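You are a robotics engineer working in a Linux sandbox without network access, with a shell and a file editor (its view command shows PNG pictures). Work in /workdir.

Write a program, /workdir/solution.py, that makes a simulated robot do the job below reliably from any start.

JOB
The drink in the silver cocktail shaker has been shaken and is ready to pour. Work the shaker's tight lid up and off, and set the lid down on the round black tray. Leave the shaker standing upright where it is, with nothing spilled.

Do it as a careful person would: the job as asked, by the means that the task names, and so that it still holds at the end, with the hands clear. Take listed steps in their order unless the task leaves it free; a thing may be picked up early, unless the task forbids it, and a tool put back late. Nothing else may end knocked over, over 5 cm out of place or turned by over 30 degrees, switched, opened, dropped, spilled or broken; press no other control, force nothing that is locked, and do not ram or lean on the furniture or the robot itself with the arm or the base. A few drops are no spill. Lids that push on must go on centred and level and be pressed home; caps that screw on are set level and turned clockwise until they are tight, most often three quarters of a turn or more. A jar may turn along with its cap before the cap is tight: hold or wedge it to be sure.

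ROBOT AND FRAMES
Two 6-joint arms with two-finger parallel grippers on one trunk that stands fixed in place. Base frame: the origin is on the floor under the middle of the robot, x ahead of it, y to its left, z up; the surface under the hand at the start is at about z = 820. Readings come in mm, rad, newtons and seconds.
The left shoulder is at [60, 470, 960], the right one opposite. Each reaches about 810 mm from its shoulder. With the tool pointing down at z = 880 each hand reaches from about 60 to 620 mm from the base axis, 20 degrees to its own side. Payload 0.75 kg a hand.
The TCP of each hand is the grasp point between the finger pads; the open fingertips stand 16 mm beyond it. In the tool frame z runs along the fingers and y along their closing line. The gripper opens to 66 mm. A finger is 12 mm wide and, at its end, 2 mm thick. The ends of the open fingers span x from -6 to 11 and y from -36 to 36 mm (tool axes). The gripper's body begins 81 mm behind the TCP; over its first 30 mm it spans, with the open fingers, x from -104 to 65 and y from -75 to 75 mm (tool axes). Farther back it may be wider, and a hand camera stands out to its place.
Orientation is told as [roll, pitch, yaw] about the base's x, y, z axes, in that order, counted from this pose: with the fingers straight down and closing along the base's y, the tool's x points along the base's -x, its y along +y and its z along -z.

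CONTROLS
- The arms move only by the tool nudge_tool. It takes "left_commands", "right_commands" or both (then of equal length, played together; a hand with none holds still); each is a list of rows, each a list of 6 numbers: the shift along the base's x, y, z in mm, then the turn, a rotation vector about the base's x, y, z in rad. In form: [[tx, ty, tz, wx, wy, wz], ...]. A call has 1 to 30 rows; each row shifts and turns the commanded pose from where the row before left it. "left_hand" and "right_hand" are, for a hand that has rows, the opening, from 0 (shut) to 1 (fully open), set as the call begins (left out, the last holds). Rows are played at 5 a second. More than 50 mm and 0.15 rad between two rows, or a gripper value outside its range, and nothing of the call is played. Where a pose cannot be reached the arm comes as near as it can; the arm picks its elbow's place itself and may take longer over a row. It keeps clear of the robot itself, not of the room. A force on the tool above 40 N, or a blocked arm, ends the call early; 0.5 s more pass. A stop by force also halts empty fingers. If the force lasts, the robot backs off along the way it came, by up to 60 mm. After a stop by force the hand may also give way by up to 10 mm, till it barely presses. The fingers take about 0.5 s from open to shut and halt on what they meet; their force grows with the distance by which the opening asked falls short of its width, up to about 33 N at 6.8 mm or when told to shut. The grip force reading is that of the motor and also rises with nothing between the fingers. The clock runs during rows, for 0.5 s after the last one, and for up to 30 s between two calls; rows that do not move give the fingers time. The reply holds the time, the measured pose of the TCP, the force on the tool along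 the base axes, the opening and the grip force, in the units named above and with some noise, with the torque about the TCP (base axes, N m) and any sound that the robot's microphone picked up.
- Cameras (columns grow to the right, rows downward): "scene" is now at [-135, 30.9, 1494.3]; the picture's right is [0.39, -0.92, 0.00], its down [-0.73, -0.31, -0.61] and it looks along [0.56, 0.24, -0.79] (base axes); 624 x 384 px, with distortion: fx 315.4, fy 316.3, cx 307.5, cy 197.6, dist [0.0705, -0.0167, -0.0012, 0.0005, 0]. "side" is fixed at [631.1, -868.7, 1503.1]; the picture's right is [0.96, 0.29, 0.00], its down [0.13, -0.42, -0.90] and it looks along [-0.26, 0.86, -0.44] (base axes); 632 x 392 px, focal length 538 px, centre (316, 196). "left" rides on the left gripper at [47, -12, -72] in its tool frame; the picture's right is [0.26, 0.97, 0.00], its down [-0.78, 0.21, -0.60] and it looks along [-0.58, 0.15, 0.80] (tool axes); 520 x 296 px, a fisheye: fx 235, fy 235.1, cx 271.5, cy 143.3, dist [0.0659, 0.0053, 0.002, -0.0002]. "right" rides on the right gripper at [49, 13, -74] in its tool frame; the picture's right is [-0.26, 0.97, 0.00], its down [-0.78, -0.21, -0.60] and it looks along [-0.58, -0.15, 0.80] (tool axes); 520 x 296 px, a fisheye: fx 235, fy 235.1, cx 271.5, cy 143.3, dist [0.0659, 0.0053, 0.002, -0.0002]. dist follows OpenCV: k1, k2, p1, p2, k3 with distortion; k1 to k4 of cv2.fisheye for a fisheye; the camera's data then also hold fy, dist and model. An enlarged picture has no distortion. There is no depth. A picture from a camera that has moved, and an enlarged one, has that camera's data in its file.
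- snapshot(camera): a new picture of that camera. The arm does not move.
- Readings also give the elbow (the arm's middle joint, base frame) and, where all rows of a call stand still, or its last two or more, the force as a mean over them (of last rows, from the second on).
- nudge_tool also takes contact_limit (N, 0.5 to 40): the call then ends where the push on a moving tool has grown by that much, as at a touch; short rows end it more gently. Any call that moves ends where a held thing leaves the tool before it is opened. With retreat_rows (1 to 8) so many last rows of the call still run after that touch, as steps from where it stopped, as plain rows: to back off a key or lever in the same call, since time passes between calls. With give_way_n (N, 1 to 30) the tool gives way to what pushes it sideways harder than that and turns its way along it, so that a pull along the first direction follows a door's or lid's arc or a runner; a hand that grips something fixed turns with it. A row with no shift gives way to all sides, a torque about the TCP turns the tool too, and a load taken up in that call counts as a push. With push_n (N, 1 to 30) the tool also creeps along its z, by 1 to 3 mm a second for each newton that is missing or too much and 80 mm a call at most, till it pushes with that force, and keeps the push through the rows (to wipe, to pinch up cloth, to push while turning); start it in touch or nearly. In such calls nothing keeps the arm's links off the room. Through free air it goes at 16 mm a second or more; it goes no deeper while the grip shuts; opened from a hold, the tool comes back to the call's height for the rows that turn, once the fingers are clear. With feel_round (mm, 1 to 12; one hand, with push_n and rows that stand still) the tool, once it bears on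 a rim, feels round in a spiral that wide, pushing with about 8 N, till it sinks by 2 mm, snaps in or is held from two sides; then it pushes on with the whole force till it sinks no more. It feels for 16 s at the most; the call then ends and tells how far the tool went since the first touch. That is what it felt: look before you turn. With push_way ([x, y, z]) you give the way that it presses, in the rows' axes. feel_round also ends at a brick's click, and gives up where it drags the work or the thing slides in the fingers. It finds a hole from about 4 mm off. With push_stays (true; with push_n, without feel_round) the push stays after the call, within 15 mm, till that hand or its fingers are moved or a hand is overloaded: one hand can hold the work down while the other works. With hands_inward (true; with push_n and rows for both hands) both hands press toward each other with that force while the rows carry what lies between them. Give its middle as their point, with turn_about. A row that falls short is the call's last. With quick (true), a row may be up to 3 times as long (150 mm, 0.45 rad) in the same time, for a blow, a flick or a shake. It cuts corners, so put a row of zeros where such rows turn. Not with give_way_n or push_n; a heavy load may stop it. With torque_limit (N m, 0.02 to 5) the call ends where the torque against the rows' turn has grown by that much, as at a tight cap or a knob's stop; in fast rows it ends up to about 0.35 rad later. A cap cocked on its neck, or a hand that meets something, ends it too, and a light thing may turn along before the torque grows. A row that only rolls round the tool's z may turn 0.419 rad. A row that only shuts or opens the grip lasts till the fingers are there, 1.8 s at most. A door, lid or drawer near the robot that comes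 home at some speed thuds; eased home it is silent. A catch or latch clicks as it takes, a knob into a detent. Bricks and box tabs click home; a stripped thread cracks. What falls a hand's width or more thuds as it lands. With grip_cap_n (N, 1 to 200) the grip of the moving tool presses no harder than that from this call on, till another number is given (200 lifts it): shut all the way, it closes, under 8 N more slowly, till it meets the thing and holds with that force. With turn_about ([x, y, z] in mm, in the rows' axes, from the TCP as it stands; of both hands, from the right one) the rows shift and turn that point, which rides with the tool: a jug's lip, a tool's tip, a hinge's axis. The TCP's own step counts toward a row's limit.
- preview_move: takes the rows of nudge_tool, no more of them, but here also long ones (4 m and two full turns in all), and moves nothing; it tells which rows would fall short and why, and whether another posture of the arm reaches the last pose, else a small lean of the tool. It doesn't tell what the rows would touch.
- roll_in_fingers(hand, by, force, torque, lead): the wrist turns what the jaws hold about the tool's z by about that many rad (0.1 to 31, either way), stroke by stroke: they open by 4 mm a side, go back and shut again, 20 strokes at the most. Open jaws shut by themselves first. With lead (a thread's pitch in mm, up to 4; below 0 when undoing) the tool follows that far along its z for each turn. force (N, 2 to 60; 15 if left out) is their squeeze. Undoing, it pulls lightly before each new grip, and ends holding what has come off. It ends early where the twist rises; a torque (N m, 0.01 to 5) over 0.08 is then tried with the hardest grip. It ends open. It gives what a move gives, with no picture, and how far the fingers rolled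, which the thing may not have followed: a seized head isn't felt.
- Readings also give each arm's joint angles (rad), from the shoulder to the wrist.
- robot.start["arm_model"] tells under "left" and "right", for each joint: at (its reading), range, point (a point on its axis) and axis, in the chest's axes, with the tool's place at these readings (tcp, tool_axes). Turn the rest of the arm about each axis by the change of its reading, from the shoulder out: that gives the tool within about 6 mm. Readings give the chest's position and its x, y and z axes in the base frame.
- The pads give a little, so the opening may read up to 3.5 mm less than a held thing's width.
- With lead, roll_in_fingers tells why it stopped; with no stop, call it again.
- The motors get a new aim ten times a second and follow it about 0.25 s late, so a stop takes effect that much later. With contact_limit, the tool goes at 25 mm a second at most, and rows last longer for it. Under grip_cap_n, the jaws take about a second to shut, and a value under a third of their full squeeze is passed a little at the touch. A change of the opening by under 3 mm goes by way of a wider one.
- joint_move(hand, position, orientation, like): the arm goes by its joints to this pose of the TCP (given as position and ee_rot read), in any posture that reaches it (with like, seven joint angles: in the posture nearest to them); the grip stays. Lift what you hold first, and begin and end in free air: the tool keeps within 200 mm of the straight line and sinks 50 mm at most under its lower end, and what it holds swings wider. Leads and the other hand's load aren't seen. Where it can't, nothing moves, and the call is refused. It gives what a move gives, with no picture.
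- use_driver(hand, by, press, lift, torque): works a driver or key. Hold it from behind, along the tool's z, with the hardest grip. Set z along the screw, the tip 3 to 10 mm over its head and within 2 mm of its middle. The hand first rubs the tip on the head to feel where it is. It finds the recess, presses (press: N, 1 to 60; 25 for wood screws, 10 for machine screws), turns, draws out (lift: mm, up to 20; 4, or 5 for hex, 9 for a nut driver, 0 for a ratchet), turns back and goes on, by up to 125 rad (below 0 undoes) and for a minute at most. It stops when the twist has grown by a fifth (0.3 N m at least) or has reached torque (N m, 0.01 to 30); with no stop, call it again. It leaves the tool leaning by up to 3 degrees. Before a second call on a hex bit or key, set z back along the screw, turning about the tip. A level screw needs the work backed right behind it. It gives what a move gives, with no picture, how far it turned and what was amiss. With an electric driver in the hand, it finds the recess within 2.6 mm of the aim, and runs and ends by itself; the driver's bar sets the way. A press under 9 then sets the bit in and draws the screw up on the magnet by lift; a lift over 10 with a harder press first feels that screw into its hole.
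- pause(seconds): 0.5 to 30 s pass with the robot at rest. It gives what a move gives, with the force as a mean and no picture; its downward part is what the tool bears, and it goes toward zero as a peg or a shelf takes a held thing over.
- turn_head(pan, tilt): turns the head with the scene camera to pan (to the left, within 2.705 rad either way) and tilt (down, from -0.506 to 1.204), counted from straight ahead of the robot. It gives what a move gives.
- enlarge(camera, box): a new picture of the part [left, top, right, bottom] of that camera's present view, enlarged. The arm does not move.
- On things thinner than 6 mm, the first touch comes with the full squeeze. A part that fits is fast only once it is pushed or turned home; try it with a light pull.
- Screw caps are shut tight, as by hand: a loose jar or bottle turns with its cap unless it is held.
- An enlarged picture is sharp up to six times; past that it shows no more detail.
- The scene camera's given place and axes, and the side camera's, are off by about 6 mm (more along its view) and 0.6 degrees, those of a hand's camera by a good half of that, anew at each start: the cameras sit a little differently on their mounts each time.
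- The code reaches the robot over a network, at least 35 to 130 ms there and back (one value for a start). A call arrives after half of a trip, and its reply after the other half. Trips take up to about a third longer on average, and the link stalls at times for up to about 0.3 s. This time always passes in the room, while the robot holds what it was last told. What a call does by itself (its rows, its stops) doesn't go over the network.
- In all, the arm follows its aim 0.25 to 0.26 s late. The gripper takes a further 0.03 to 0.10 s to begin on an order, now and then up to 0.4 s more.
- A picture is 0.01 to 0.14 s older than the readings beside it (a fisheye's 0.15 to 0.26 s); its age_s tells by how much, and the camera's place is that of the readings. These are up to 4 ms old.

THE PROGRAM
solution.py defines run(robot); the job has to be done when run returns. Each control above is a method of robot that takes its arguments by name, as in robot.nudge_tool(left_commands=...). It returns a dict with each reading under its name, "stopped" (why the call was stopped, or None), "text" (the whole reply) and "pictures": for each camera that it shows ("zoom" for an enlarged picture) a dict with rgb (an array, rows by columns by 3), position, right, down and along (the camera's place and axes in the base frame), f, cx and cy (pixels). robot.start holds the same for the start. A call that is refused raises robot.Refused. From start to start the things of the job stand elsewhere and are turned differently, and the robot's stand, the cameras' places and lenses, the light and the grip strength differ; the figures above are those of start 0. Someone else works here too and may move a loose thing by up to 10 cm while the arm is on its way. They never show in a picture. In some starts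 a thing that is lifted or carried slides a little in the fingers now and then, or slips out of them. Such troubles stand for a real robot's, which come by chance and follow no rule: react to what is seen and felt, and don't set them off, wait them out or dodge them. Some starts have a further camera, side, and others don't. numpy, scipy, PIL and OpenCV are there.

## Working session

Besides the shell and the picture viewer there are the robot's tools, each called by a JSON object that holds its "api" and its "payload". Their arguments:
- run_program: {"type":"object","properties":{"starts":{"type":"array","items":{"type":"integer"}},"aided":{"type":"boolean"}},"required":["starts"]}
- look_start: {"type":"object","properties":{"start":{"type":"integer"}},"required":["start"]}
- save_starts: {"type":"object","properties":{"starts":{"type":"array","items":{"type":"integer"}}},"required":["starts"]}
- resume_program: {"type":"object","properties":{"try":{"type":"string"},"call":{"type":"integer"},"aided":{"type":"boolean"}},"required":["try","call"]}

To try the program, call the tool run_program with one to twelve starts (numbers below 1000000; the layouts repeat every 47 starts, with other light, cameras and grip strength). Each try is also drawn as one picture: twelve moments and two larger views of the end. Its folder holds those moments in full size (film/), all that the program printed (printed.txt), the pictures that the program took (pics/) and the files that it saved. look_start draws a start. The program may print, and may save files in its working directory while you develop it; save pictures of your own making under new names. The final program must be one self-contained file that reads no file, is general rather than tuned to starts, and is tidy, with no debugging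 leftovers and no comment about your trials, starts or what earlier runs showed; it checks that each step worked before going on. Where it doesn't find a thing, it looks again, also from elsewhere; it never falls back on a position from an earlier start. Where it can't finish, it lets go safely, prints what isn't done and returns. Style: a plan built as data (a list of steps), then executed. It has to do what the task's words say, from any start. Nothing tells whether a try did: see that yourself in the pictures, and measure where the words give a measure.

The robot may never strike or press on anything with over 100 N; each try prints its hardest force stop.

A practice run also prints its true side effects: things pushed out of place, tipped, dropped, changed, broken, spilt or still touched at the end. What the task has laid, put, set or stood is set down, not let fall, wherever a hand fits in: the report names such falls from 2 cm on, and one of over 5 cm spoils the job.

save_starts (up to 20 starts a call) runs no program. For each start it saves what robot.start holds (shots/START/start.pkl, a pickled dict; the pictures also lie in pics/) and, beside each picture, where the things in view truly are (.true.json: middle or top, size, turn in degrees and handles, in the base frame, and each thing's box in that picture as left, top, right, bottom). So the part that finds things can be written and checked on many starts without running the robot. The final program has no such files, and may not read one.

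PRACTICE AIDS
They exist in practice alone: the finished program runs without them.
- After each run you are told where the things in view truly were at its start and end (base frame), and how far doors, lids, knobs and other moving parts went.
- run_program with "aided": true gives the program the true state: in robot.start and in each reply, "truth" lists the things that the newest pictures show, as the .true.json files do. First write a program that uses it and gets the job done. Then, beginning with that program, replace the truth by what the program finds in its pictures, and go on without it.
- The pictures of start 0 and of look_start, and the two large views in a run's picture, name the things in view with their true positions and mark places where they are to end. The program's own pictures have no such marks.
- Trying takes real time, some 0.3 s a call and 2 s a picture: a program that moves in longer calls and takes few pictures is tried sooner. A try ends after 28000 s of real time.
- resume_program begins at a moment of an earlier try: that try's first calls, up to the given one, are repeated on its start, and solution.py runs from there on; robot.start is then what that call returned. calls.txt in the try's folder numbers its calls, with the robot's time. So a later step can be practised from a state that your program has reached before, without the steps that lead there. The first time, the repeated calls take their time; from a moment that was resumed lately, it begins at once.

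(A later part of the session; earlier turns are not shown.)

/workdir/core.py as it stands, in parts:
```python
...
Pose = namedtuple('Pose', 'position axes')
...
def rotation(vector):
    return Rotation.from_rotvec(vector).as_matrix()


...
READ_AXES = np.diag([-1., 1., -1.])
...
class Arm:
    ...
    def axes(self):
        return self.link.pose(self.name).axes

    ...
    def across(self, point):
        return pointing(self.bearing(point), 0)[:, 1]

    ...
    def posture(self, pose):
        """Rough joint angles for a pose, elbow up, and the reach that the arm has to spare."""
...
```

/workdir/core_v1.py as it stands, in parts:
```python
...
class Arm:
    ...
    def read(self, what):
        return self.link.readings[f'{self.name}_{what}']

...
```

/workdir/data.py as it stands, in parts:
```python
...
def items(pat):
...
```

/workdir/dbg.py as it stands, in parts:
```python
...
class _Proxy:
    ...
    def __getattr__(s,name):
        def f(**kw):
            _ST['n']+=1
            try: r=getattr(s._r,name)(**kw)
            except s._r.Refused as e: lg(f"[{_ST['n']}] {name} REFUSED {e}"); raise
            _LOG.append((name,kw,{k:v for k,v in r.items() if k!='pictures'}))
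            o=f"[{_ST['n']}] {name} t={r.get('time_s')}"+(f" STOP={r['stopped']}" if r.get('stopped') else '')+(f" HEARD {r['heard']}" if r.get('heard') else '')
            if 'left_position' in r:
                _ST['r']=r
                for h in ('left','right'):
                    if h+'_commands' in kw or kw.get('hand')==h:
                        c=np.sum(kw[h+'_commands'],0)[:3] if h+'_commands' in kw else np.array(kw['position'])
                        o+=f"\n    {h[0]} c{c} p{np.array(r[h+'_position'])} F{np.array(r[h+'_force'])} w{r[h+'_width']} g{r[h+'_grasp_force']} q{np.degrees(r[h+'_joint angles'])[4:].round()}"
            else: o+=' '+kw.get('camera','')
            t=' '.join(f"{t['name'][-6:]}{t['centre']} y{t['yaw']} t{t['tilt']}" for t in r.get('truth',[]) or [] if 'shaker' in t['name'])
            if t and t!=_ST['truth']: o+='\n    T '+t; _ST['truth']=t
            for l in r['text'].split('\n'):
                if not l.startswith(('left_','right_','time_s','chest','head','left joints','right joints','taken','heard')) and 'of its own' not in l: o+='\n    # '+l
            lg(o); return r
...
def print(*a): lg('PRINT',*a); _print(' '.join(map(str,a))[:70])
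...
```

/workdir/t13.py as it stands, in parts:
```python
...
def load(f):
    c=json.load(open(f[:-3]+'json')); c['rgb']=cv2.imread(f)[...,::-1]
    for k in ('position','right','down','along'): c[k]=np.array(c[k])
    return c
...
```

```bash
cd /workdir && sed -i "s/'taken','heard'))/'taken','heard','stops so far'))/" dbg.py && cat > pull.py <<'E'
import sys,pickle,glob,re,numpy as np
np.set_printoptions(precision=0,suppress=True,linewidth=220)
for d in sorted(sum([glob.glob(a) for a in sys.argv[1:]],[]),key=lambda d:(d.split('_')[0],int(d.split('start')[-1]))):
    L=pickle.load(open(d+'/log.pkl','rb'))['log']; txt=open(d+'/log.txt').read()
    n=0; secs=[]
    for l in txt.split('\n'):
        if l.startswith('===== ') and 'SETBACK' not in l: secs.append((l[6:],n))
        m=re.match(r'\[(\d+)\]',l)
        if m: n=int(m.group(1))
    for (nm,a),(_,b) in zip(secs,secs[1:]):
        if nm!='work_lid_off': continue
        r0=L[a-2][2]; S0=None; o=[]
        for name,kw,r in L[a:b]:
            if name!='nudge_tool': continue
            u={h:(np.array(r[h+'_position'])-[60,470*s,0])*[1,1,0] for h,s in (('left',1),('right',-1))}; u={h:v/np.linalg.norm(v) for h,v in u.items()}
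            S=[np.array(t['centre']) for t in r.get('truth',[]) if t['name']=='cocktail shaker']
            if S and S0 is None: S0=S[0]
            f=lambda h:f"{np.array(r[h+'_force'])@u[h]:.0f},{r[h+'_force'][2]:.0f}"
            o.append(f"{'L'*('left_commands' in kw)}{'R'*('right_commands' in kw)} {f('left')}|{f('right')}"+('!' if r['stopped'] else '')+('POP' if 'pop' in r.get('heard','') else '')+(f" s{np.linalg.norm((S[0]-S0)[:2]):.0f}/{S[0][2]-903:.0f}" if S else ''))
        print(d[5:],'g',round(r0['left_grasp_force']),'Rz0',r0['right_force'][2],'q6',np.degrees([r0['left_joint angles'][5],r0['right_joint angles'][5]]),'\n    '+'; '.join(o))
E
python pull.py 'runs/022_*' 'runs/018_*' | grep -v 'stops so'
```

```text
018_start7 g 33 Rz0 4.2 q6 [ 35. -36.] 
    R -19,1|-18,16 s0/0; LR -15,-3|-16,17 s1/0; LR -22,-7|-15,17 s2/0; LR -12,-6|-13,18 s3/0; LR -9,-8|-13,17POP s2/0; LR -7,-9|-9,17 s2/0; L -20,-10|-9,17 s2/0; R -17,-9|-0,0 s1/0
018_start10 g 23 Rz0 4.8 q6 [ 29. -28.] 
    R -15,0|-16,15 s0/0; LR -14,-4|-18,15 s0/0; LR -10,-5|-18,16 s1/0; LR -11,-8|-18,18 s1/0; LR -4,-5|-11,19POP s2/0; LR -0,-9|-16,23 s1/0; LR 2,-10|-18,26 s1/0; L -5,-9|-18,26 s1/0; R -3,-8|0,1 s1/0
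018_start14 g 32 Rz0 4.6 q6 [ 21. -19.] 
    R -12,0|-14,14 s0/0; LR -9,-4|-13,14 s1/0; LR -9,-8|-16,16 s2/0; LR -3,-7|-11,14POP s2/0; LR -0,-10|-14,16 s2/0; LR 1,-11|-8,15 s3/0; L 2,-11|-8,15 s3/0; R 1,-10|-0,1 s2/0
018_start23 g 32 Rz0 4.4 q6 [ 19. -24.] 
    R -7,2|-17,13 s0/0; LR -17,-6|-18,14 s1/0; LR -18,-6|-18,15 s1/0; LR -13,-7|-17,14 s2/0; LR -11,-7|-19,16 s2/0; LR -9,-10|-16,15 s3/0; LR -11,-12|-25,21 s4/0; LR 36,1|-19,22POP s4/0; L -14,-8|-19,22 s3/0; R -12,-9|1,2 s3/0
022_start11 g 33 Rz0 3.7 q6 [ 33. -28.] 
    R -11,-0|-18,15 s0/0; LR -21,-6|-12,14 s0/0; LR -26,-9|-16,15 s1/0; LR -24,-11|-14,17 s2/0; LR -14,-11|-14,17 s2/0; LR -10,-9|-15,19POP s2/0; LR -5,-9|-22,21 s2/0; L -29,-11|-21,20 s2/0; R -29,-11|0,2 s2/0
022_start15 g 33 Rz0 4.0 q6 [ 36. -32.] 
    R -12,0|-18,15 s0/0; LR -19,-6|-16,14 s0/0; LR -26,-9|-15,16 s1/0; LR -11,-6|-12,15POP s1/0; LR -12,-9|-15,16 s1/0; LR 2,-4|-15,18 s2/0; L -30,-11|-13,18 s2/0; R -27,-9|2,1 s1/0
022_start16 g 33 Rz0 5.8 q6 [ 37. -26.] 
    R -20,-1|-18,21 s0/0; LR -25,-5|-18,22 s1/0; LR -13,-1|-19,22 s2/1; LR -16,-5|-22,25 s2/1; LR -4,-6|-18,25POP s2/1; LR -9,-9|-18,26 s2/1; LR -5,-9|-21,28 s3/2; LR 28,3|-25,28 s3/2; L -22,-11|-24,29 s3/2; R -21,-8|-0,0 s4/0
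022_start17 g 24 Rz0 4.0 q6 [ 21. -11.] 
    R 6,6|-20,12 s0/0; LR 4,-3|-18,12 s0/0; LR 2,-6|-14,12 s1/0; LR 0,-10|-20,12 s3/0; LR 2,-12|-10,11 s3/0; LR 4,-15|-12,14 s4/0; LR 2,-18|-14,15 s5/0; LR 20,2|-18,14POP s4/0; L -4,-10|-18,14 s4/0; R -3,-8|-0,4 s3/0
022_start18 g 28 Rz0 4.4 q6 [ 22. -39.] 
    R -14,-1|-18,17 s0/0; LR -6,-0|-15,22 s0/0; LR -7,-7|-16,26 s1/0; LR -7,-8|-19,29 s1/0; LR -7,-12|-24,31 s1/0; LR -3,0|-3,6! s3/1; R 5,2|-4,4! s3/3
022_start18 g 28 Rz0 0.9 q6 [ 28. -44.] 
    R -9,0|-14,19 s0/3; LR -12,-5|-12,20 s1/4; LR -9,-7|-15,22 s1/4; LR -9,-9|-16,22 s2/5; LR -6,-12|-19,24 s3/5; LR -2,-9|-21,30POP s2/5; LR 4,2|2,4! s2/6; R 3,2|-23,27 s4/8; LR 20,4|-24,31 s4/8; LR 3,2|-1,5! s3/8; R 4,2|-22,30 s3/10; LR -15,-6|-23,29 s7/11; LR -10,-6|-26,30 s7/11; LR -10,-8|1,2! s7/11; R -9,-6|-22,24 s8/13; LR -8,-7|-10,13 s9/1; L -12,-8|-11,11 s9/1; R -10,-7|5,-10 s9/0
022_start19 g 33 Rz0 4.3 q6 [ 22. -10.] 
    R -16,0|-16,11 s0/0; LR -13,-4|-19,12 s1/0; LR -8,-5|-14,12 s1/0; LR -9,-8|-18,13 s2/0; LR -5,-9|-17,14 s3/0; LR -5,-11|-10,13 s4/0; LR 1,-7|-11,15POP s3/0; L 1,-8|-11,15 s3/0; R 2,-8|-1,3 s3/0
022_start21 g 25 Rz0 5.0 q6 [ 34. -25.] 
    R -17,0|-11,13 s0/0; LR -18,-5|-9,15 s0/0; LR -19,-7|-13,18 s1/0; LR -18,-9|-15,19 s1/0; LR -5,-10|-18,23POP s1/0; LR -5,-11|-15,24 s1/0; LR -2,-12|-19,25 s1/1; LR 25,4|-22,27 s1/1; L -8,-10|-21,28 s1/1; R -6,-8|1,1 s2/0
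022_start22 g 23 Rz0 3.9 q6 [ 26. -17.] 
    R -14,-1|-20,14 s0/0; LR -5,0|-14,12 s0/0; LR -11,-6|-15,13 s1/0; LR -10,-8|-14,13 s1/0; LR -9,-10|-14,12 s2/0; LR -2,-8|-17,16POP s2/0; LR 2,-9|-15,17 s1/0; L -1,-10|-14,18 s1/0; R 1,-9|-3,3 s1/0
022_start24 g 29 Rz0 4.3 q6 [ 23. -23.] 
    R -9,-1|-19,14 s0/0; LR -11,-6|-15,15 s1/0; LR -9,-8|-16,15 s2/0; LR -9,-11|-15,15 s3/0; LR -8,-13|-10,15 s4/0; LR -1,-10|-12,15POP s4/0; LR -0,-10|-16,17 s4/0; L -3,-10|-15,16 s4/0; R -1,-9|-6,4 s4/0
022_start25 g 33 Rz0 3.5 q6 [ 24. -21.] 
    R -9,0|-19,13 s0/0; LR -11,-6|-19,14 s1/0; LR -8,-8|-17,14 s2/0; LR -6,-10|-18,14 s3/0; LR -12,-14|-15,14 s4/0; LR -3,-10|-19,16POP s4/0; LR -1,-11|-17,16 s4/0; LR 22,2|-18,16 s5/0; L -0,-9|-16,17 s5/0; R 3,-8|-2,4 s5/0
022_start26 g 34 Rz0 5.7 q6 [ 37. -39.] 
    R -17,0|-15,17 s0/0; LR -26,-6|-17,24 s0/0; LR -23,-8|-21,29 s1/0; LR 12,4|-4,2! s1/0; R -16,-4|-6,4! s1/1
022_start26 g 33 Rz0 1.8 q6 [ 37. -42.] 
    R -3,3|-16,22 s0/1; LR -17,-6|-17,22 s0/2; LR -22,-9|-15,22 s1/3; LR -18,-10|-17,23 s2/4; LR -12,-8|-19,24POP s3/4; LR -5,-6|-21,30 s3/5; LR -7,-9|-22,32 s3/5; L -29,-11|-21,33 s3/5; R -27,-11|5,-12 s1/0
022_start29 g 33 Rz0 3.1 q6 [ 34. -32.] 
    R -8,1|-19,16 s0/0; LR -17,-8|-15,16 s1/0; LR -9,-8|-17,17 s1/0; LR -11,-8|-15,17POP s3/0; LR -4,-9|-13,17 s3/0; LR -3,-9|-12,17 s3/0; LR -1,-9|-13,20 s4/0; L -9,-9|-12,18 s4/0; R -7,-8|-0,2 s4/0
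```

```bash
cd /workdir && cat > rel.py <<'E'
import sys,pickle,glob,re,numpy as np
from scipy.spatial.transform import Rotation
np.set_printoptions(precision=0,suppress=True,linewidth=220)
which=sys.argv[1]
for d in sorted(sum([glob.glob(a) for a in sys.argv[2:]],[]),key=lambda d:(d.split('_')[0],int(d.split('start')[-1]))):
    L=pickle.load(open(d+'/log.pkl','rb'))['log']; txt=open(d+'/log.txt').read()
    n=0; secs=[]
    for l in txt.split('\n'):
        if l.startswith('===== ') and 'SETBACK' not in l: secs.append((l[6:],n))
        m=re.match(r'\[(\d+)\]',l)
        if m: n=int(m.group(1))
    for (nm,a),(_,b) in zip(secs,secs[1:]):
        if nm!=which: continue
        if nm=='hold_shaker': a=max(i for i in range(a,b) if L[i][0]=='enlarge')+1
        r0=[r for _,_,r in L[:a] if 'right_position' in r][-1]; P0=np.array(r0['right_position'])
        u=(P0-[60,-470,0])*[1,1,0]; u/=np.linalg.norm(u); F=np.c_[u,np.cross([0,0,1],u),[0,0,1]]
        pit=lambda r:np.degrees(np.arcsin((Rotation.from_euler('xyz',r['right_ee_rot']).as_matrix())[2,2]))
        SS=lambda r:[np.array(t['centre']) for t in r.get('truth',[]) if t['name']=='cocktail shaker']
        S0=[SS(r)[0] for _,_,r in L[:a] if SS(r)][-1]; o=[]
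        for name,kw,r in L[a:b]:
            if 'right_commands' not in kw: continue
            p=(np.array(r['right_position'])-P0)@F; S=SS(r)
            o.append(('G' if 'right_hand' in kw else '')+f"{p[0]:.0f},{p[1]:.0f},{p[2]:.1f} {pit(r):.1f}°"+(f" s{(S[0]-S0)@F[:,0]:.0f},{(S[0]-S0)@F[:,1]:.0f}" if S else ''))
        print(d[5:],f"z{P0[2]} {pit(r0):.1f}° w{r0['right_width']}:",' | '.join(o)); break
E
echo PULL; python rel.py work_lid_off 'runs/022_*'; echo RELEASE; python rel.py release_shaker 'runs/022_*'; echo HOLD; python rel.py hold_shaker 'runs/022_*'
```

```text
PULL
022_start11 z853.6 23.2° w64.8: 3,-0,-0.7 21.7° s3,0 | 4,-0,-0.6 21.3° s3,0 | 4,0,-0.6 21.2° s4,1 | 5,1,-0.6 20.9° s4,2 | 5,1,-0.7 20.8° s4,2 | 6,0,-1.7 20.6° s5,1 | 6,0,-1.8 20.6° s5,1 | 6,0,-1.6 22.1° s5,1
022_start15 z862.0 21.7° w65.0: 2,-0,-0.7 20.2° s2,1 | 2,-0,-0.7 20.0° s2,1 | 3,0,-0.3 19.8° s3,1 | 4,0,-1.3 19.4° s4,1 | 4,0,-1.5 19.3° s4,1 | 4,0,-1.8 19.1° s4,2 | 4,0,-1.4 20.5° s4,1
022_start16 z845.3 24.7° w63.7: 2,-0,-0.4 23.7° s1,-1 | 2,-0,0.1 23.3° s1,0 | 3,0,0.5 23.2° s2,1 | 3,0,0.7 23.0° s2,1 | 4,-0,1.3 22.8° s3,0 | 5,0,1.4 22.6° s3,0 | 5,0,1.6 22.5° s3,2 | 5,-0,1.6 22.4° s4,-0 | 5,-0,-0.4 24.0° s4,0
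022_start17 z851.6 22.9° w63.2: 1,0,-0.5 21.8° s1,1 | 2,0,-0.5 21.6° s1,1 | 2,1,-0.2 21.3° s2,1 | 3,2,-0.1 21.1° s3,2 | 3,2,-0.1 21.1° s3,3 | 4,2,0.0 21.0° s4,4 | 5,3,-0.2 20.9° s4,5 | 4,2,-1.9 21.1° s4,3 | 4,2,-1.8 21.7° s3,2
022_start18 z841.7 25.4° w63.3: 3,-1,-2.1 23.8° s1,-0 | 3,-1,-2.2 23.8° s1,-0 | 3,-1,-2.2 23.7° s1,1 | 3,-0,-1.8 23.5° s2,1 | 4,1,-1.5 23.3° s2,1 | 4,1,-1.4 23.1° s2,3 | 5,2,0.7 21.8° s2,3
022_start19 z846.7 25.4° w63.5: 1,-1,-0.3 24.2° s1,-0 | 2,-1,-0.3 24.0° s2,1 | 2,-0,-0.3 23.8° s2,1 | 3,0,-0.2 23.6° s2,2 | 4,1,-0.3 23.5° s3,3 | 4,1,0.1 23.2° s4,3 | 4,0,-0.7 23.1° s4,2 | 4,0,-0.8 24.0° s4,1
022_start21 z852.3 23.2° w63.4: 2,-0,-1.1 22.1° s0,0 | 3,-0,-1.6 22.0° s0,0 | 3,0,-1.5 21.9° s1,1 | 3,0,-1.3 21.8° s0,1 | 3,0,-1.4 21.8° s1,1 | 3,-0,-1.2 21.6° s1,1 | 4,-0,-1.0 21.4° s1,1 | 4,-0,-0.8 21.3° s1,1 | 4,-1,-1.9 22.5° s2,-1
022_start22 z846.2 25.5° w64.5: 2,-0,-0.6 24.3° s1,-0 | 3,0,-1.3 24.1° s1,-0 | 3,1,-1.7 24.0° s2,0 | 4,1,-2.3 23.7° s2,0 | 4,1,-2.9 23.6° s2,2 | 4,1,-3.3 23.5° s2,2 | 4,1,-3.3 23.5° s2,1 | 4,0,-4.1 24.4° s3,-0
022_start24 z851.6 23.8° w63.8: 2,-1,-0.3 22.6° s1,-0 | 2,-0,-0.3 22.3° s2,1 | 3,0,-0.2 22.0° s3,1 | 4,1,-0.4 21.9° s4,2 | 4,1,-0.2 21.5° s4,2 | 5,1,-0.6 21.5° s5,2 | 5,1,-0.5 21.3° s5,2 | 5,2,-0.7 22.9° s5,2
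022_start25 z858.1 22.5° w64.9: 2,-0,-0.4 21.2° s1,-0 | 2,-0,-0.5 21.1° s2,0 | 2,0,-0.5 20.8° s3,1 | 3,1,-0.3 20.7° s4,2 | 4,2,-0.3 20.4° s5,2 | 4,1,-0.8 20.3° s5,2 | 5,1,-0.7 20.1° s5,2 | 6,1,-0.7 20.0° s6,2 | 6,1,-0.3 21.3° s6,2
022_start26 z845.2 25.3° w63.9: 2,-0,-1.3 23.6° s1,-0 | 2,-0,-1.5 23.5° s1,-0 | 2,1,-1.6 23.5° s1,1 | 2,1,-1.6 23.5° s1,1 | 3,1,-0.6 23.0° s2,1
022_start29 z856.5 23.5° w62.7: 2,-0,-0.4 22.1° s2,0 | 2,0,-0.5 21.9° s3,-0 | 3,1,-0.4 21.6° s4,0 | 5,1,-0.7 21.5° s5,2 | 5,1,-0.8 21.2° s5,2 | 5,1,-1.0 21.0° s5,2 | 6,1,-1.2 20.9° s6,1 | 6,1,-0.9 22.7° s6,1
RELEASE
022_start11 z852.0 22.5° w64.3: 0,0,0.0 22.5° s0,0 | G1,0,0.8 22.3° s0,0 | -2,0,-3.2 23.3° s0,0 | -3,0,-5.5 24.1° s0,0 | -3,0,-6.3 24.4° s0,0 | -4,0,-6.5 24.9° s0,0 | -4,0,-1.3 24.8° s0,0 | -30,0,0.3 25.1° s0,0 | -95,1,48.7 24.6° s0,0
022_start15 z860.3 20.9° w64.7: 0,0,0.0 20.9° s0,0 | G-1,1,-1.2 21.2° s0,0 | -2,1,-3.5 21.9° s0,0 | -3,1,-5.1 22.3° s0,0 | -4,1,-7.3 23.1° s0,0 | -4,1,-3.3 23.1° s0,0 | -4,1,-0.1 23.1° s0,0 | -28,1,3.5 23.4° s0,0 | -97,-1,50.1 22.7° s0,0
022_start16 z844.9 24.5° w64.1: -0,-0,0.2 24.5° s0,0 | G-1,-0,-1.4 24.8° s0,0 | -2,-0,-2.1 24.8° s0,0 | -2,-0,-2.8 25.2° s0,0 | -3,-0,-3.7 25.7° s0,0 | -4,-0,-4.5 26.4° s0,0 | -4,-0,-3.1 26.7° s0,0 | -30,-1,0.5 27.1° s0,0 | -97,0,52.3 26.4° s0,0
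022_start17 z849.8 22.1° w63.2: 0,0,0.0 22.2° s0,0 | G-0,-0,-1.1 22.4° s0,0 | -1,-0,-2.6 22.6° s0,0 | -1,-1,-2.8 22.7° s0,0 | -2,-1,-3.6 23.2° s0,0 | -3,-0,-4.3 23.6° s0,0 | -4,-0,-5.5 24.2° s0,0 | -30,0,-6.4 24.8° s0,0 | -98,-2,40.0 24.8° s0,0
022_start18 z839.2 16.6° w63.1: -0,-0,0.0 16.6° s0,0 | G-0,-0,0.7 16.3° s-0,2 | -0,-0,0.9 16.5° s-0,2 | -0,-0,4.2 16.6° s-0,2 | -24,-1,4.4 16.9° s-0,2 | -92,-2,44.8 16.3° s-0,2
022_start19 z845.9 24.5° w63.3: -0,-0,0.0 24.5° s0,0 | G-0,0,-0.2 24.5° s0,0 | -2,0,-3.3 25.4° s0,0 | -2,0,-3.3 25.4° s0,0 | -3,0,-4.1 25.8° s0,0 | -4,0,-4.8 26.2° s0,0 | -5,0,-5.6 26.7° s0,0 | -31,-0,-6.5 27.4° s0,0 | -98,-1,45.1 27.0° s0,0
022_start21 z850.6 22.8° w61.9: 0,0,0.0 22.8° s0,0 | G-1,1,-1.3 22.8° s-1,-1 | -1,1,-1.3 22.8° s-1,-1 | -2,1,-1.5 22.9° s-1,-1 | -2,1,-2.6 23.5° s-1,-1 | -4,1,-3.5 24.1° s-1,-1 | -4,1,-4.2 24.6° s-1,-1 | -30,1,-2.6 25.1° s-1,0 | -98,-1,46.3 25.0° s-1,0
022_start22 z842.1 24.8° w63.2: -0,0,0.0 24.8° s0,0 | G-1,-0,-0.8 25.0° s0,0 | -2,-1,-2.7 25.5° s0,0 | -2,-1,-3.0 25.6° s0,0 | -3,-1,-3.8 26.1° s0,0 | -4,-0,-4.6 26.5° s0,0 | -5,-0,-5.8 27.1° s0,0 | -30,0,-2.9 27.5° s0,0 | -97,-0,49.2 27.2° s0,0
022_start24 z851.0 23.2° w63.8: 0,0,0.0 23.2° s0,0 | G-1,0,-2.4 23.9° s0,0 | -1,0,-3.3 24.1° s0,0 | -2,-0,-5.1 24.7° s0,0 | -3,0,-6.8 25.2° s0,0 | -4,0,-8.1 25.7° s0,0 | -5,-0,-4.7 25.7° s0,0 | -29,-0,-1.2 26.0° s0,0 | -96,-1,47.7 25.7° s0,0
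022_start25 z857.8 21.6° w64.9: 0,0,0.0 21.6° s0,0 | G-1,-0,-2.6 22.3° s0,0 | -2,-0,-4.2 22.7° s0,0 | -3,0,-5.8 23.2° s0,0 | -4,0,-7.7 23.7° s0,0 | -5,0,-9.8 24.4° s0,0 | -5,-0,-7.9 24.6° s0,0 | -29,1,-3.4 24.4° s0,0 | -97,-0,45.4 24.0° s0,0
022_start26 z845.6 24.0° w63.3: -1,1,0.6 23.7° s0,0 | G-2,0,-1.1 24.2° s-1,-1 | -2,1,-0.9 24.2° s-1,-1 | -1,1,2.5 24.1° s-1,-1 | -25,0,6.9 24.2° s-1,-1 | -92,-0,55.7 23.4° s-1,-1
022_start29 z855.6 23.1° w63.0: 0,0,0.0 23.1° s0,0 | G-2,0,-1.4 23.4° s0,0 | -2,0,-2.2 23.6° s0,0 | -3,-0,-4.5 24.3° s0,0 | -4,-0,-6.2 24.9° s0,0 | -4,-0,-2.7 24.8° s0,0 | -4,-0,0.8 24.8° s0,0 | -28,0,3.5 25.1° s0,0 | -96,2,52.8 24.5° s0,0
HOLD
022_start11 z855.1 23.7° w66.0: 8,-1,-2.1 23.1° s0,0 | 8,-2,-2.6 22.9° s0,0 | 8,-2,-2.7 22.9° s0,0 | 22,-3,-0.9 22.5° s0,0 | 34,-3,-2.0 23.3° s1,-1 | 42,-3,-1.7 23.4° s1,-1 | G42,-3,-1.6 23.4° s1,-1
022_start15 z865.4 20.3° w65.9: 11,0,-6.1 21.2° s0,0 | 23,-0,-4.1 21.5° s0,0 | 34,1,-3.4 21.6° s1,-1 | 34,1,-3.3 21.6° s1,-1 | 34,2,-3.5 21.5° s1,-1 | 35,1,-4.4 21.8° s1,-1 | 43,1,-3.5 21.9° s1,-1 | G44,-1,-3.4 21.8° s3,-3
022_start16 z847.6 22.8° w65.9: 9,-1,-1.7 24.9° s0,0 | 9,1,-1.9 25.1° s0,0 | 20,2,-1.2 25.0° s0,0 | 33,3,-2.6 24.8° s1,-1 | 33,3,-2.5 24.8° s1,-1 | 34,3,-2.4 24.7° s1,-1 | 34,3,-2.4 24.7° s1,-1 | 41,1,-2.1 24.8° s2,-3 | 41,1,-2.2 24.8° s2,-3 | 42,1,-2.2 24.8° s2,-3 | 42,1,-2.4 24.9° s2,-3 | G42,1,-2.4 24.9° s2,-3
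022_start17 z853.2 22.3° w66.4: 13,-0,-3.2 22.9° s0,0 | 25,1,-2.5 23.0° s0,0 | 25,0,-3.3 23.1° s0,0 | 26,-0,-3.3 23.1° s0,0 | 37,-1,-1.0 23.0° s0,0 | 37,-1,-1.0 23.0° s0,0 | 37,-2,-1.0 23.0° s0,0 | 37,-1,-1.1 23.1° s0,0 | 45,-1,-1.4 23.1° s2,1 | G46,-0,-1.5 23.1° s2,3
022_start18 z844.9 25.4° w66.0: 16,0,-5.3 25.4° s0,0 | 17,1,-5.5 25.4° s0,0 | 27,2,-4.9 25.5° s0,0 | 41,3,-4.5 25.6° s2,-1 | 41,3,-4.5 25.6° s2,-1 | 41,3,-5.5 26.0° s1,-2 | 41,3,-5.4 26.0° s1,-2 | 48,-0,-3.3 25.6° s4,-4 | 48,-0,-3.4 25.6° s4,-4 | 48,0,-3.1 25.6° s4,-4 | 49,0,-3.0 25.6° s4,-4 | G49,1,-3.0 25.5° s4,-4
022_start19 z850.6 25.3° w65.8: 12,4,-4.4 25.9° s0,0 | 26,4,-3.4 25.7° s0,0 | 26,5,-3.3 25.7° s0,0 | 26,5,-3.4 25.7° s0,0 | 26,3,-3.0 25.5° s1,-1 | 36,4,-3.9 25.6° s2,-2 | 46,2,-3.5 25.4° s3,-4 | 47,2,-3.2 25.4° s3,-4 | 47,4,-3.8 25.6° s3,-4 | G47,4,-3.8 25.5° s4,-3
022_start21 z857.2 21.7° w65.6: 16,-1,-7.1 22.8° s0,0 | 17,-1,-7.1 22.8° s0,0 | 17,-1,-7.1 22.8° s0,0 | 29,1,-5.3 23.2° s0,0 | 29,1,-5.4 23.2° s0,0 | 29,2,-5.3 23.2° s0,0 | 29,1,-5.8 23.3° s0,0 | 39,0,-5.0 23.0° s1,-1 | 50,-1,-4.5 22.9° s1,-1 | G50,-1,-4.7 23.2° s1,-3
022_start22 z850.5 25.2° w66.1: 10,-3,-3.9 25.3° s0,0 | 23,-4,-4.0 25.4° s0,0 | 35,-6,-5.3 25.4° s0,0 | 35,-5,-5.3 25.4° s0,0 | 35,-5,-5.3 25.3° s0,0 | 36,-5,-5.2 25.4° s0,0 | 43,-3,-4.2 25.4° s3,3 | 44,-3,-4.3 25.4° s3,3 | G44,-3,-4.4 25.5° s3,4
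022_start24 z847.3 24.1° w65.9: 20,0,4.2 24.2° s0,0 | 32,2,3.0 24.1° s3,-2 | 32,2,2.2 24.1° s3,-2 | 32,2,2.3 24.1° s3,-2 | 33,-0,2.5 24.0° s5,-4 | 42,-2,2.5 24.0° s8,-8 | 43,-3,2.5 24.0° s8,-8 | 43,-3,2.5 24.0° s8,-8 | 42,-1,1.2 24.4° s8,-8 | 53,-0,4.6 24.0° s9,-7 | G54,-0,4.4 24.0° s9,-7
022_start25 z861.0 21.8° w66.1: 11,-1,-6.2 23.0° s0,0 | 21,-2,-3.8 22.9° s0,0 | 33,-4,-4.1 22.5° s0,0 | 34,-2,-4.0 22.4° s0,0 | 42,-2,-2.8 22.5° s2,1 | G43,-2,-2.7 22.6° s2,1
022_start26 z847.7 23.5° w66.1: 8,-1,-3.2 24.9° s0,0 | 19,-2,-3.3 25.4° s0,0 | 32,-2,-3.8 25.4° s0,0 | 42,-2,-2.7 25.4° s0,0 | G42,-2,-2.7 25.4° s0,0
022_start29 z860.8 20.4° w65.9: 13,-2,-3.8 23.1° s0,0 | 13,-2,-3.7 23.1° s0,0 | 13,-2,-3.8 23.0° s0,0 | 22,-1,-4.0 23.7° s0,0 | 36,-1,-3.7 23.7° s0,0 | 45,-1,-4.1 23.5° s0,0 | G46,-1,-4.0 23.5° s1,1
```

```bash
cd /workdir && cat > stiff.py <<'E'
import sys,pickle,glob,re,numpy as np
from core import *
np.set_printoptions(precision=2,suppress=True,linewidth=220)
class Lk: aims={}; pose=lambda s,n:None
X=[];Y=[]
for hand in ('right','left'):
  arm=Arm(Lk(),hand); X=[];Y=[]
  for d in glob.glob('runs/022_*'):
    L=pickle.load(open(d+'/log.pkl','rb'))['log']; aim=None
    for name,kw,r in L:
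        if name=='joint_move' and kw['hand']==hand: aim=Pose(np.array(kw['position']),Rotation.from_euler('xyz',kw['orientation']).as_matrix()@READ_AXES)
        elif hand+'_commands' in kw and aim is not None:
            for row in kw[hand+'_commands']: aim=Pose(aim.position+row[:3],rotation(row[3:])@aim.axes)
        else: continue
        if r['stopped']: aim=None; continue
        now=Pose(np.array(r[hand+'_position']),Rotation.from_euler('xyz',r[hand+'_ee_rot']).as_matrix()@READ_AXES)
        if name!='nudge_tool' or arm.posture(now)[1]<15: continue
        dq=np.array(arm.posture(aim)[0])-arm.posture(now)[0]
        q=r[hand+'_joint angles']; y=arm.across(now.position)
        F=np.array(r[hand+'_force']); M=np.array(r[hand+'_moment'])
        pts=[arm.shoulder,np.array(r[hand+'_elbow']),now.position-200*now.axes[:,2]]
        tau=[-(np.cross((now.position-p)/1000,F)+M)@y for p in pts]+[-(np.cross((now.position-arm.shoulder)/1000,F)+M)[2]]
        X.append([dq[1],dq[3],dq[5],-arm.side*dq[0]]); Y.append(tau)
  X,Y=np.array(X),np.array(Y)
  for j,n in enumerate(['shoulder','elbow','wrist','yaw']):
    A=np.c_[X[:,j],np.ones(len(X))]; k=np.linalg.lstsq(A,Y[:,j],rcond=None)[0]
    print(hand,n,k,'res',np.std(A@k-Y[:,j]).round(2),'tau pct',np.percentile(Y[:,j],[2,10,25,50,75,90,98]))
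E
python stiff.py
```

```text
right shoulder [180.94   3.7 ] res 1.11 tau pct [-4.81 -3.76  1.18  2.    5.61  8.06 10.05]
right elbow [230.31   1.27] res 0.86 tau pct [-2.87 -2.45 -1.9  -0.06  1.29  2.02  2.88]
right wrist [42.32  0.31] res 0.6 tau pct [-0.86 -0.42 -0.04  0.27  0.73  1.27  1.86]
right yaw [123.93  -0.05] res 0.5 tau pct [-1.13 -0.82 -0.49 -0.09  0.31  0.63  1.13]
left shoulder [161.01   2.04] res 1.85 tau pct [-5.92 -4.73 -2.39 -0.55  2.7   3.37  6.51]
left elbow [352.42   1.55] res 1.78 tau pct [-6.62 -5.32 -4.45 -1.14  2.93  3.54  4.69]
left wrist [-72.77  -0.68] res 1.74 tau pct [-3.75 -2.78 -2.08 -0.39  1.    1.47  2.7 ]
left yaw [99.48  0.02] res 0.49 tau pct [-1.25 -0.77 -0.46 -0.04  0.35  0.64  0.96]
```

```bash
cd /workdir; cat p_robot.py; cat mk.sh
```

```text
# ------------------------------------------------------------------- robot

READ_AXES = np.diag([-1., 1., -1.])


class Link:
    """The robot, its latest readings, and the poses that its soft arms are told to hold."""

    def __init__(self, robot):
        self.robot = robot
        self.readings = robot.start
        self.aims = {}

    def pose(self, hand):
        turn = Rotation.from_euler('xyz', self.readings[f'{hand}_ee_rot']).as_matrix()
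        return Pose(np.array(self.readings[f'{hand}_position']), turn @ READ_AXES)

    def act(self, control, **arguments):
        try:
            self.readings = getattr(self.robot, control)(**arguments)
        except self.robot.Refused as refusal:
            raise Setback(f'a move was refused: {refusal}')
        if self.readings['stopped']:
            for hand in self.aims:
                if f'{hand}_commands' in arguments or arguments.get('hand') == hand:
                    self.aims[hand] = self.pose(hand)
            raise Setback(self.readings['stopped'])

    def snapshot(self, camera):
        return self.robot.snapshot(camera=camera)['pictures'][camera]

    def enlarge(self, camera, box):
        return self.robot.enlarge(camera=camera, box=box)['pictures']['zoom']


class Arm:
    UPPER, FORE, TOOL, CRANK = 306., 300., 200., .196
    SPARE, BEND = 20., .35
    VIEW = [123, 0, 419, 296]
    # The way in to a grip, in tool axes: along it the hand's camera keeps the target in sight.
    WAY = np.array([-np.sin(.44), 0, np.cos(.44)])

    def __init__(self, link, name):
        self.link, self.name = link, name
        self.side = 1 if name == 'left' else -1
        self.shoulder = np.array([60., 470. * self.side, 960.])
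        self.close_by = False
        self.mount, self.mount_score = np.zeros(3), 0.
        link.aims[name] = link.pose(name)

    @property
    def position(self):
        return self.link.pose(self.name).position

    @property
    def axes(self):
        return self.link.pose(self.name).axes

    @property
    def width(self):
        return self.link.readings[f'{self.name}_width']

    def bearing(self, point):
        return np.arctan2(*(point - self.shoulder)[1::-1])

    def across(self, point):
        return pointing(self.bearing(point), 0)[:, 1]

    def in_plane(self, position, axes):
        """The pose with the fingers turned into the arm's plane: the wrist then never flips."""
        across = self.across(position)
        return Pose(position, rotation(np.cross(across, axes[:, 2]) * (axes[:, 2] @ across)) @ axes)

    def posture(self, pose):
        """Rough joint angles for a pose, elbow up, and the reach that the arm has to spare."""
        wrist = pose.position - self.TOOL * pose.axes[:, 2]
        heading, full = self.bearing(wrist), self.UPPER + self.FORE
        span = np.linalg.norm(wrist - self.shoulder)
        rise = np.arcsin((wrist - self.shoulder)[2] / span)
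        fold = np.arccos(min(span / full, 1))
        down, _, ahead = pose.axes[:, 2] @ pointing(heading, fold - rise)
        roll = np.arctan2(*self.across(wrist) @ pose.axes[:, :2])
        return [-self.side * heading, np.pi / 2 - rise - fold - self.CRANK, 0., 2 * fold + self.CRANK,
                0., np.arctan2(down, ahead), -self.side * roll], full - span

    def strain(self, pose):
        """How ill a pose suits the arm: it is unsteady near full stretch and with a straight wrist."""
        joints, spare = self.posture(pose)
        return (max(self.SPARE - spare, 0) / 5 + max(self.BEND - abs(joints[5]), 0) * 10
                + max(abs(joints[6]) - 2.8, 0) * 40)

    def stand_off(self, pose, distance):
        """A pose on the way in to a grip, dipped further where the wrist would be straight."""
        for dip in np.arange(0, .6, .03):
            axes = rotation(self.across(pose.position) * dip) @ pose.axes
            station = self.in_plane(pose.position - distance * axes @ self.WAY, axes)
            if self.posture(station)[0][5] > min(self.BEND, self.posture(pose)[0][5]):
                break
        return station

    def travel(self, pose):
        orientation = Rotation.from_matrix(pose.axes @ READ_AXES).as_euler('xyz')
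        self.link.act('joint_move', hand=self.name, position=pose.position.tolist(),
                      orientation=orientation.tolist(), like=[float(angle) for angle in self.posture(pose)[0]])
        self.link.aims[self.name] = pose

    def rows(self, shift=(0, 0, 0), turn=(0, 0, 0), count=1, rest=1):
        """Rows for a move, which the aim is taken to have made."""
        rows = []
        for _ in range(count):
            old = self.link.aims[self.name]
            new = self.in_plane(old.position + np.divide(shift, count), rotation(np.divide(turn, count)) @ old.axes)
            rows.append(np.r_[new.position - old.position, turn_between(old.axes, new.axes)].tolist())
            self.link.aims[self.name] = new
        return {f'{self.name}_commands': rows + [[0.] * 6] * rest}

    def nudge(self, shift, turn=(0, 0, 0), step=25.):
        count = int(max(np.linalg.norm(shift) / step, np.linalg.norm(turn) / .1)) + 1
        self.link.act('nudge_tool', **self.rows(shift, turn, min(count, 29)))

    def reach(self, pose, slack, step=25., tries=4):
        """Go to a pose and make up for what the soft joints fall short; slack is ahead, aside and up."""
        frame = rotation(UP * self.bearing(pose.position))
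        self.nudge(pose.position - self.position, turn_between(self.axes, pose.axes), step)
        for _ in range(tries):
            miss, turn = (pose.position - self.position) @ frame, turn_between(self.axes, pose.axes)
            off, askew = abs(miss) > slack, np.linalg.norm(turn) > .03
            if not (off.any() or askew):
                return
            self.nudge(frame @ (miss * off), turn * askew, step)
        if np.linalg.norm(pose.position - self.position) > 12:
            raise Setback(f'the {self.name} hand did not get to its place')

    def set_opening(self, opening):
        self.link.act('nudge_tool', **self.rows(count=0, rest=5), **{f'{self.name}_hand': opening})

    def lower_to_rest(self, lowest):
        """Sink until the hand no longer follows, as what it holds is borne."""
        heights = [self.position[2]]
        while len(heights) < 4 or heights[-4] - heights[-1] > 6:
            if heights[-1] < lowest:
                raise Setback('the lid met nothing to rest on')
            self.nudge(-5 * UP, step=3)
            heights.append(self.position[2])

    def ease_off(self):
        """Aim where the hand is, so that it neither pushes nor pulls."""
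        self.nudge(self.position + 6 * UP - self.link.aims[self.name].position, step=6)

    def leave(self):
        """Let go and leave the way the hand came, first lifting the aim through the joints' friction."""
        if not self.close_by:
            return
        self.ease_off()
        self.set_opening(1)
        start, way = self.position[2], self.axes @ self.WAY
        for _ in range(5):
            self.nudge(4 * UP)
            if self.position[2] > start + .6:
                break
        self.nudge(-25 * way + 3 * UP, step=6)
        self.nudge(-70 * way + 45 * UP)
        self.close_by = False

    def tucked(self, bearing):
        return Pose(self.shoulder + rotation(UP * bearing) @ [330, 0, 200], pointing(bearing, .8))

    def come_to(self, pose):
        """Go to a pose from above, swinging round and rolling the hand where there is room for it."""
        if self.position[2] < 1050:
            self.travel(Pose(self.tucked(self.bearing(self.position)).position, self.axes))
        position, axes = self.tucked(self.bearing(pose.position))
        self.travel(Pose(position, axes @ rotation(UP * np.arctan2(*self.across(position) @ pose.axes[:, :2]))))
        self.travel(pose)

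    def park(self):
        if np.linalg.norm(self.position - self.tucked(0).position) < 30:
            return
        if self.position[2] < 1050:
            self.travel(self.tucked(self.bearing(self.position)))
        self.travel(self.tucked(0))

    def look(self):
        """A picture from the hand's camera, its place corrected and the fingers masked."""
        picture = self.link.enlarge(self.name, self.VIEW)
        hand = self.position, self.axes, self.width
        if self.width > 65 and self.mount_score < .3:
            mount, score = mount_error(picture, *hand)
            if score > self.mount_score:
                self.mount, self.mount_score = mount, score
        picture = dict(picture, position=picture['position'] - self.axes @ self.mount)
        return dict(picture, mask=finger_mask(picture, *hand))

    def see(self, shape, guess, shift, lean):
        """Where the hand's camera sees a thing, in the terms of this arm's readings."""
        picture = self.look()
        for doubt, needed in [((shift, lean), SEEN), ((shift + 15, lean + .03), SEEN + .03)]:
            place = fit(picture, shape, guess, *doubt)
            if place.score > needed:
                return place
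        raise Setback(f'the {self.name} hand does not see what it is to grip')

    def see_again(self, shape, place):
        """A small correction from close by, where the thing fills the picture and may not be made out."""
        now = fit(self.look(), shape, place, 3, .015)
        return now if now.score > SEEN else place


cat p_head.py p_robot.py p_job.py > core.py; cat core.py $1 dbg.py > solution.py
```

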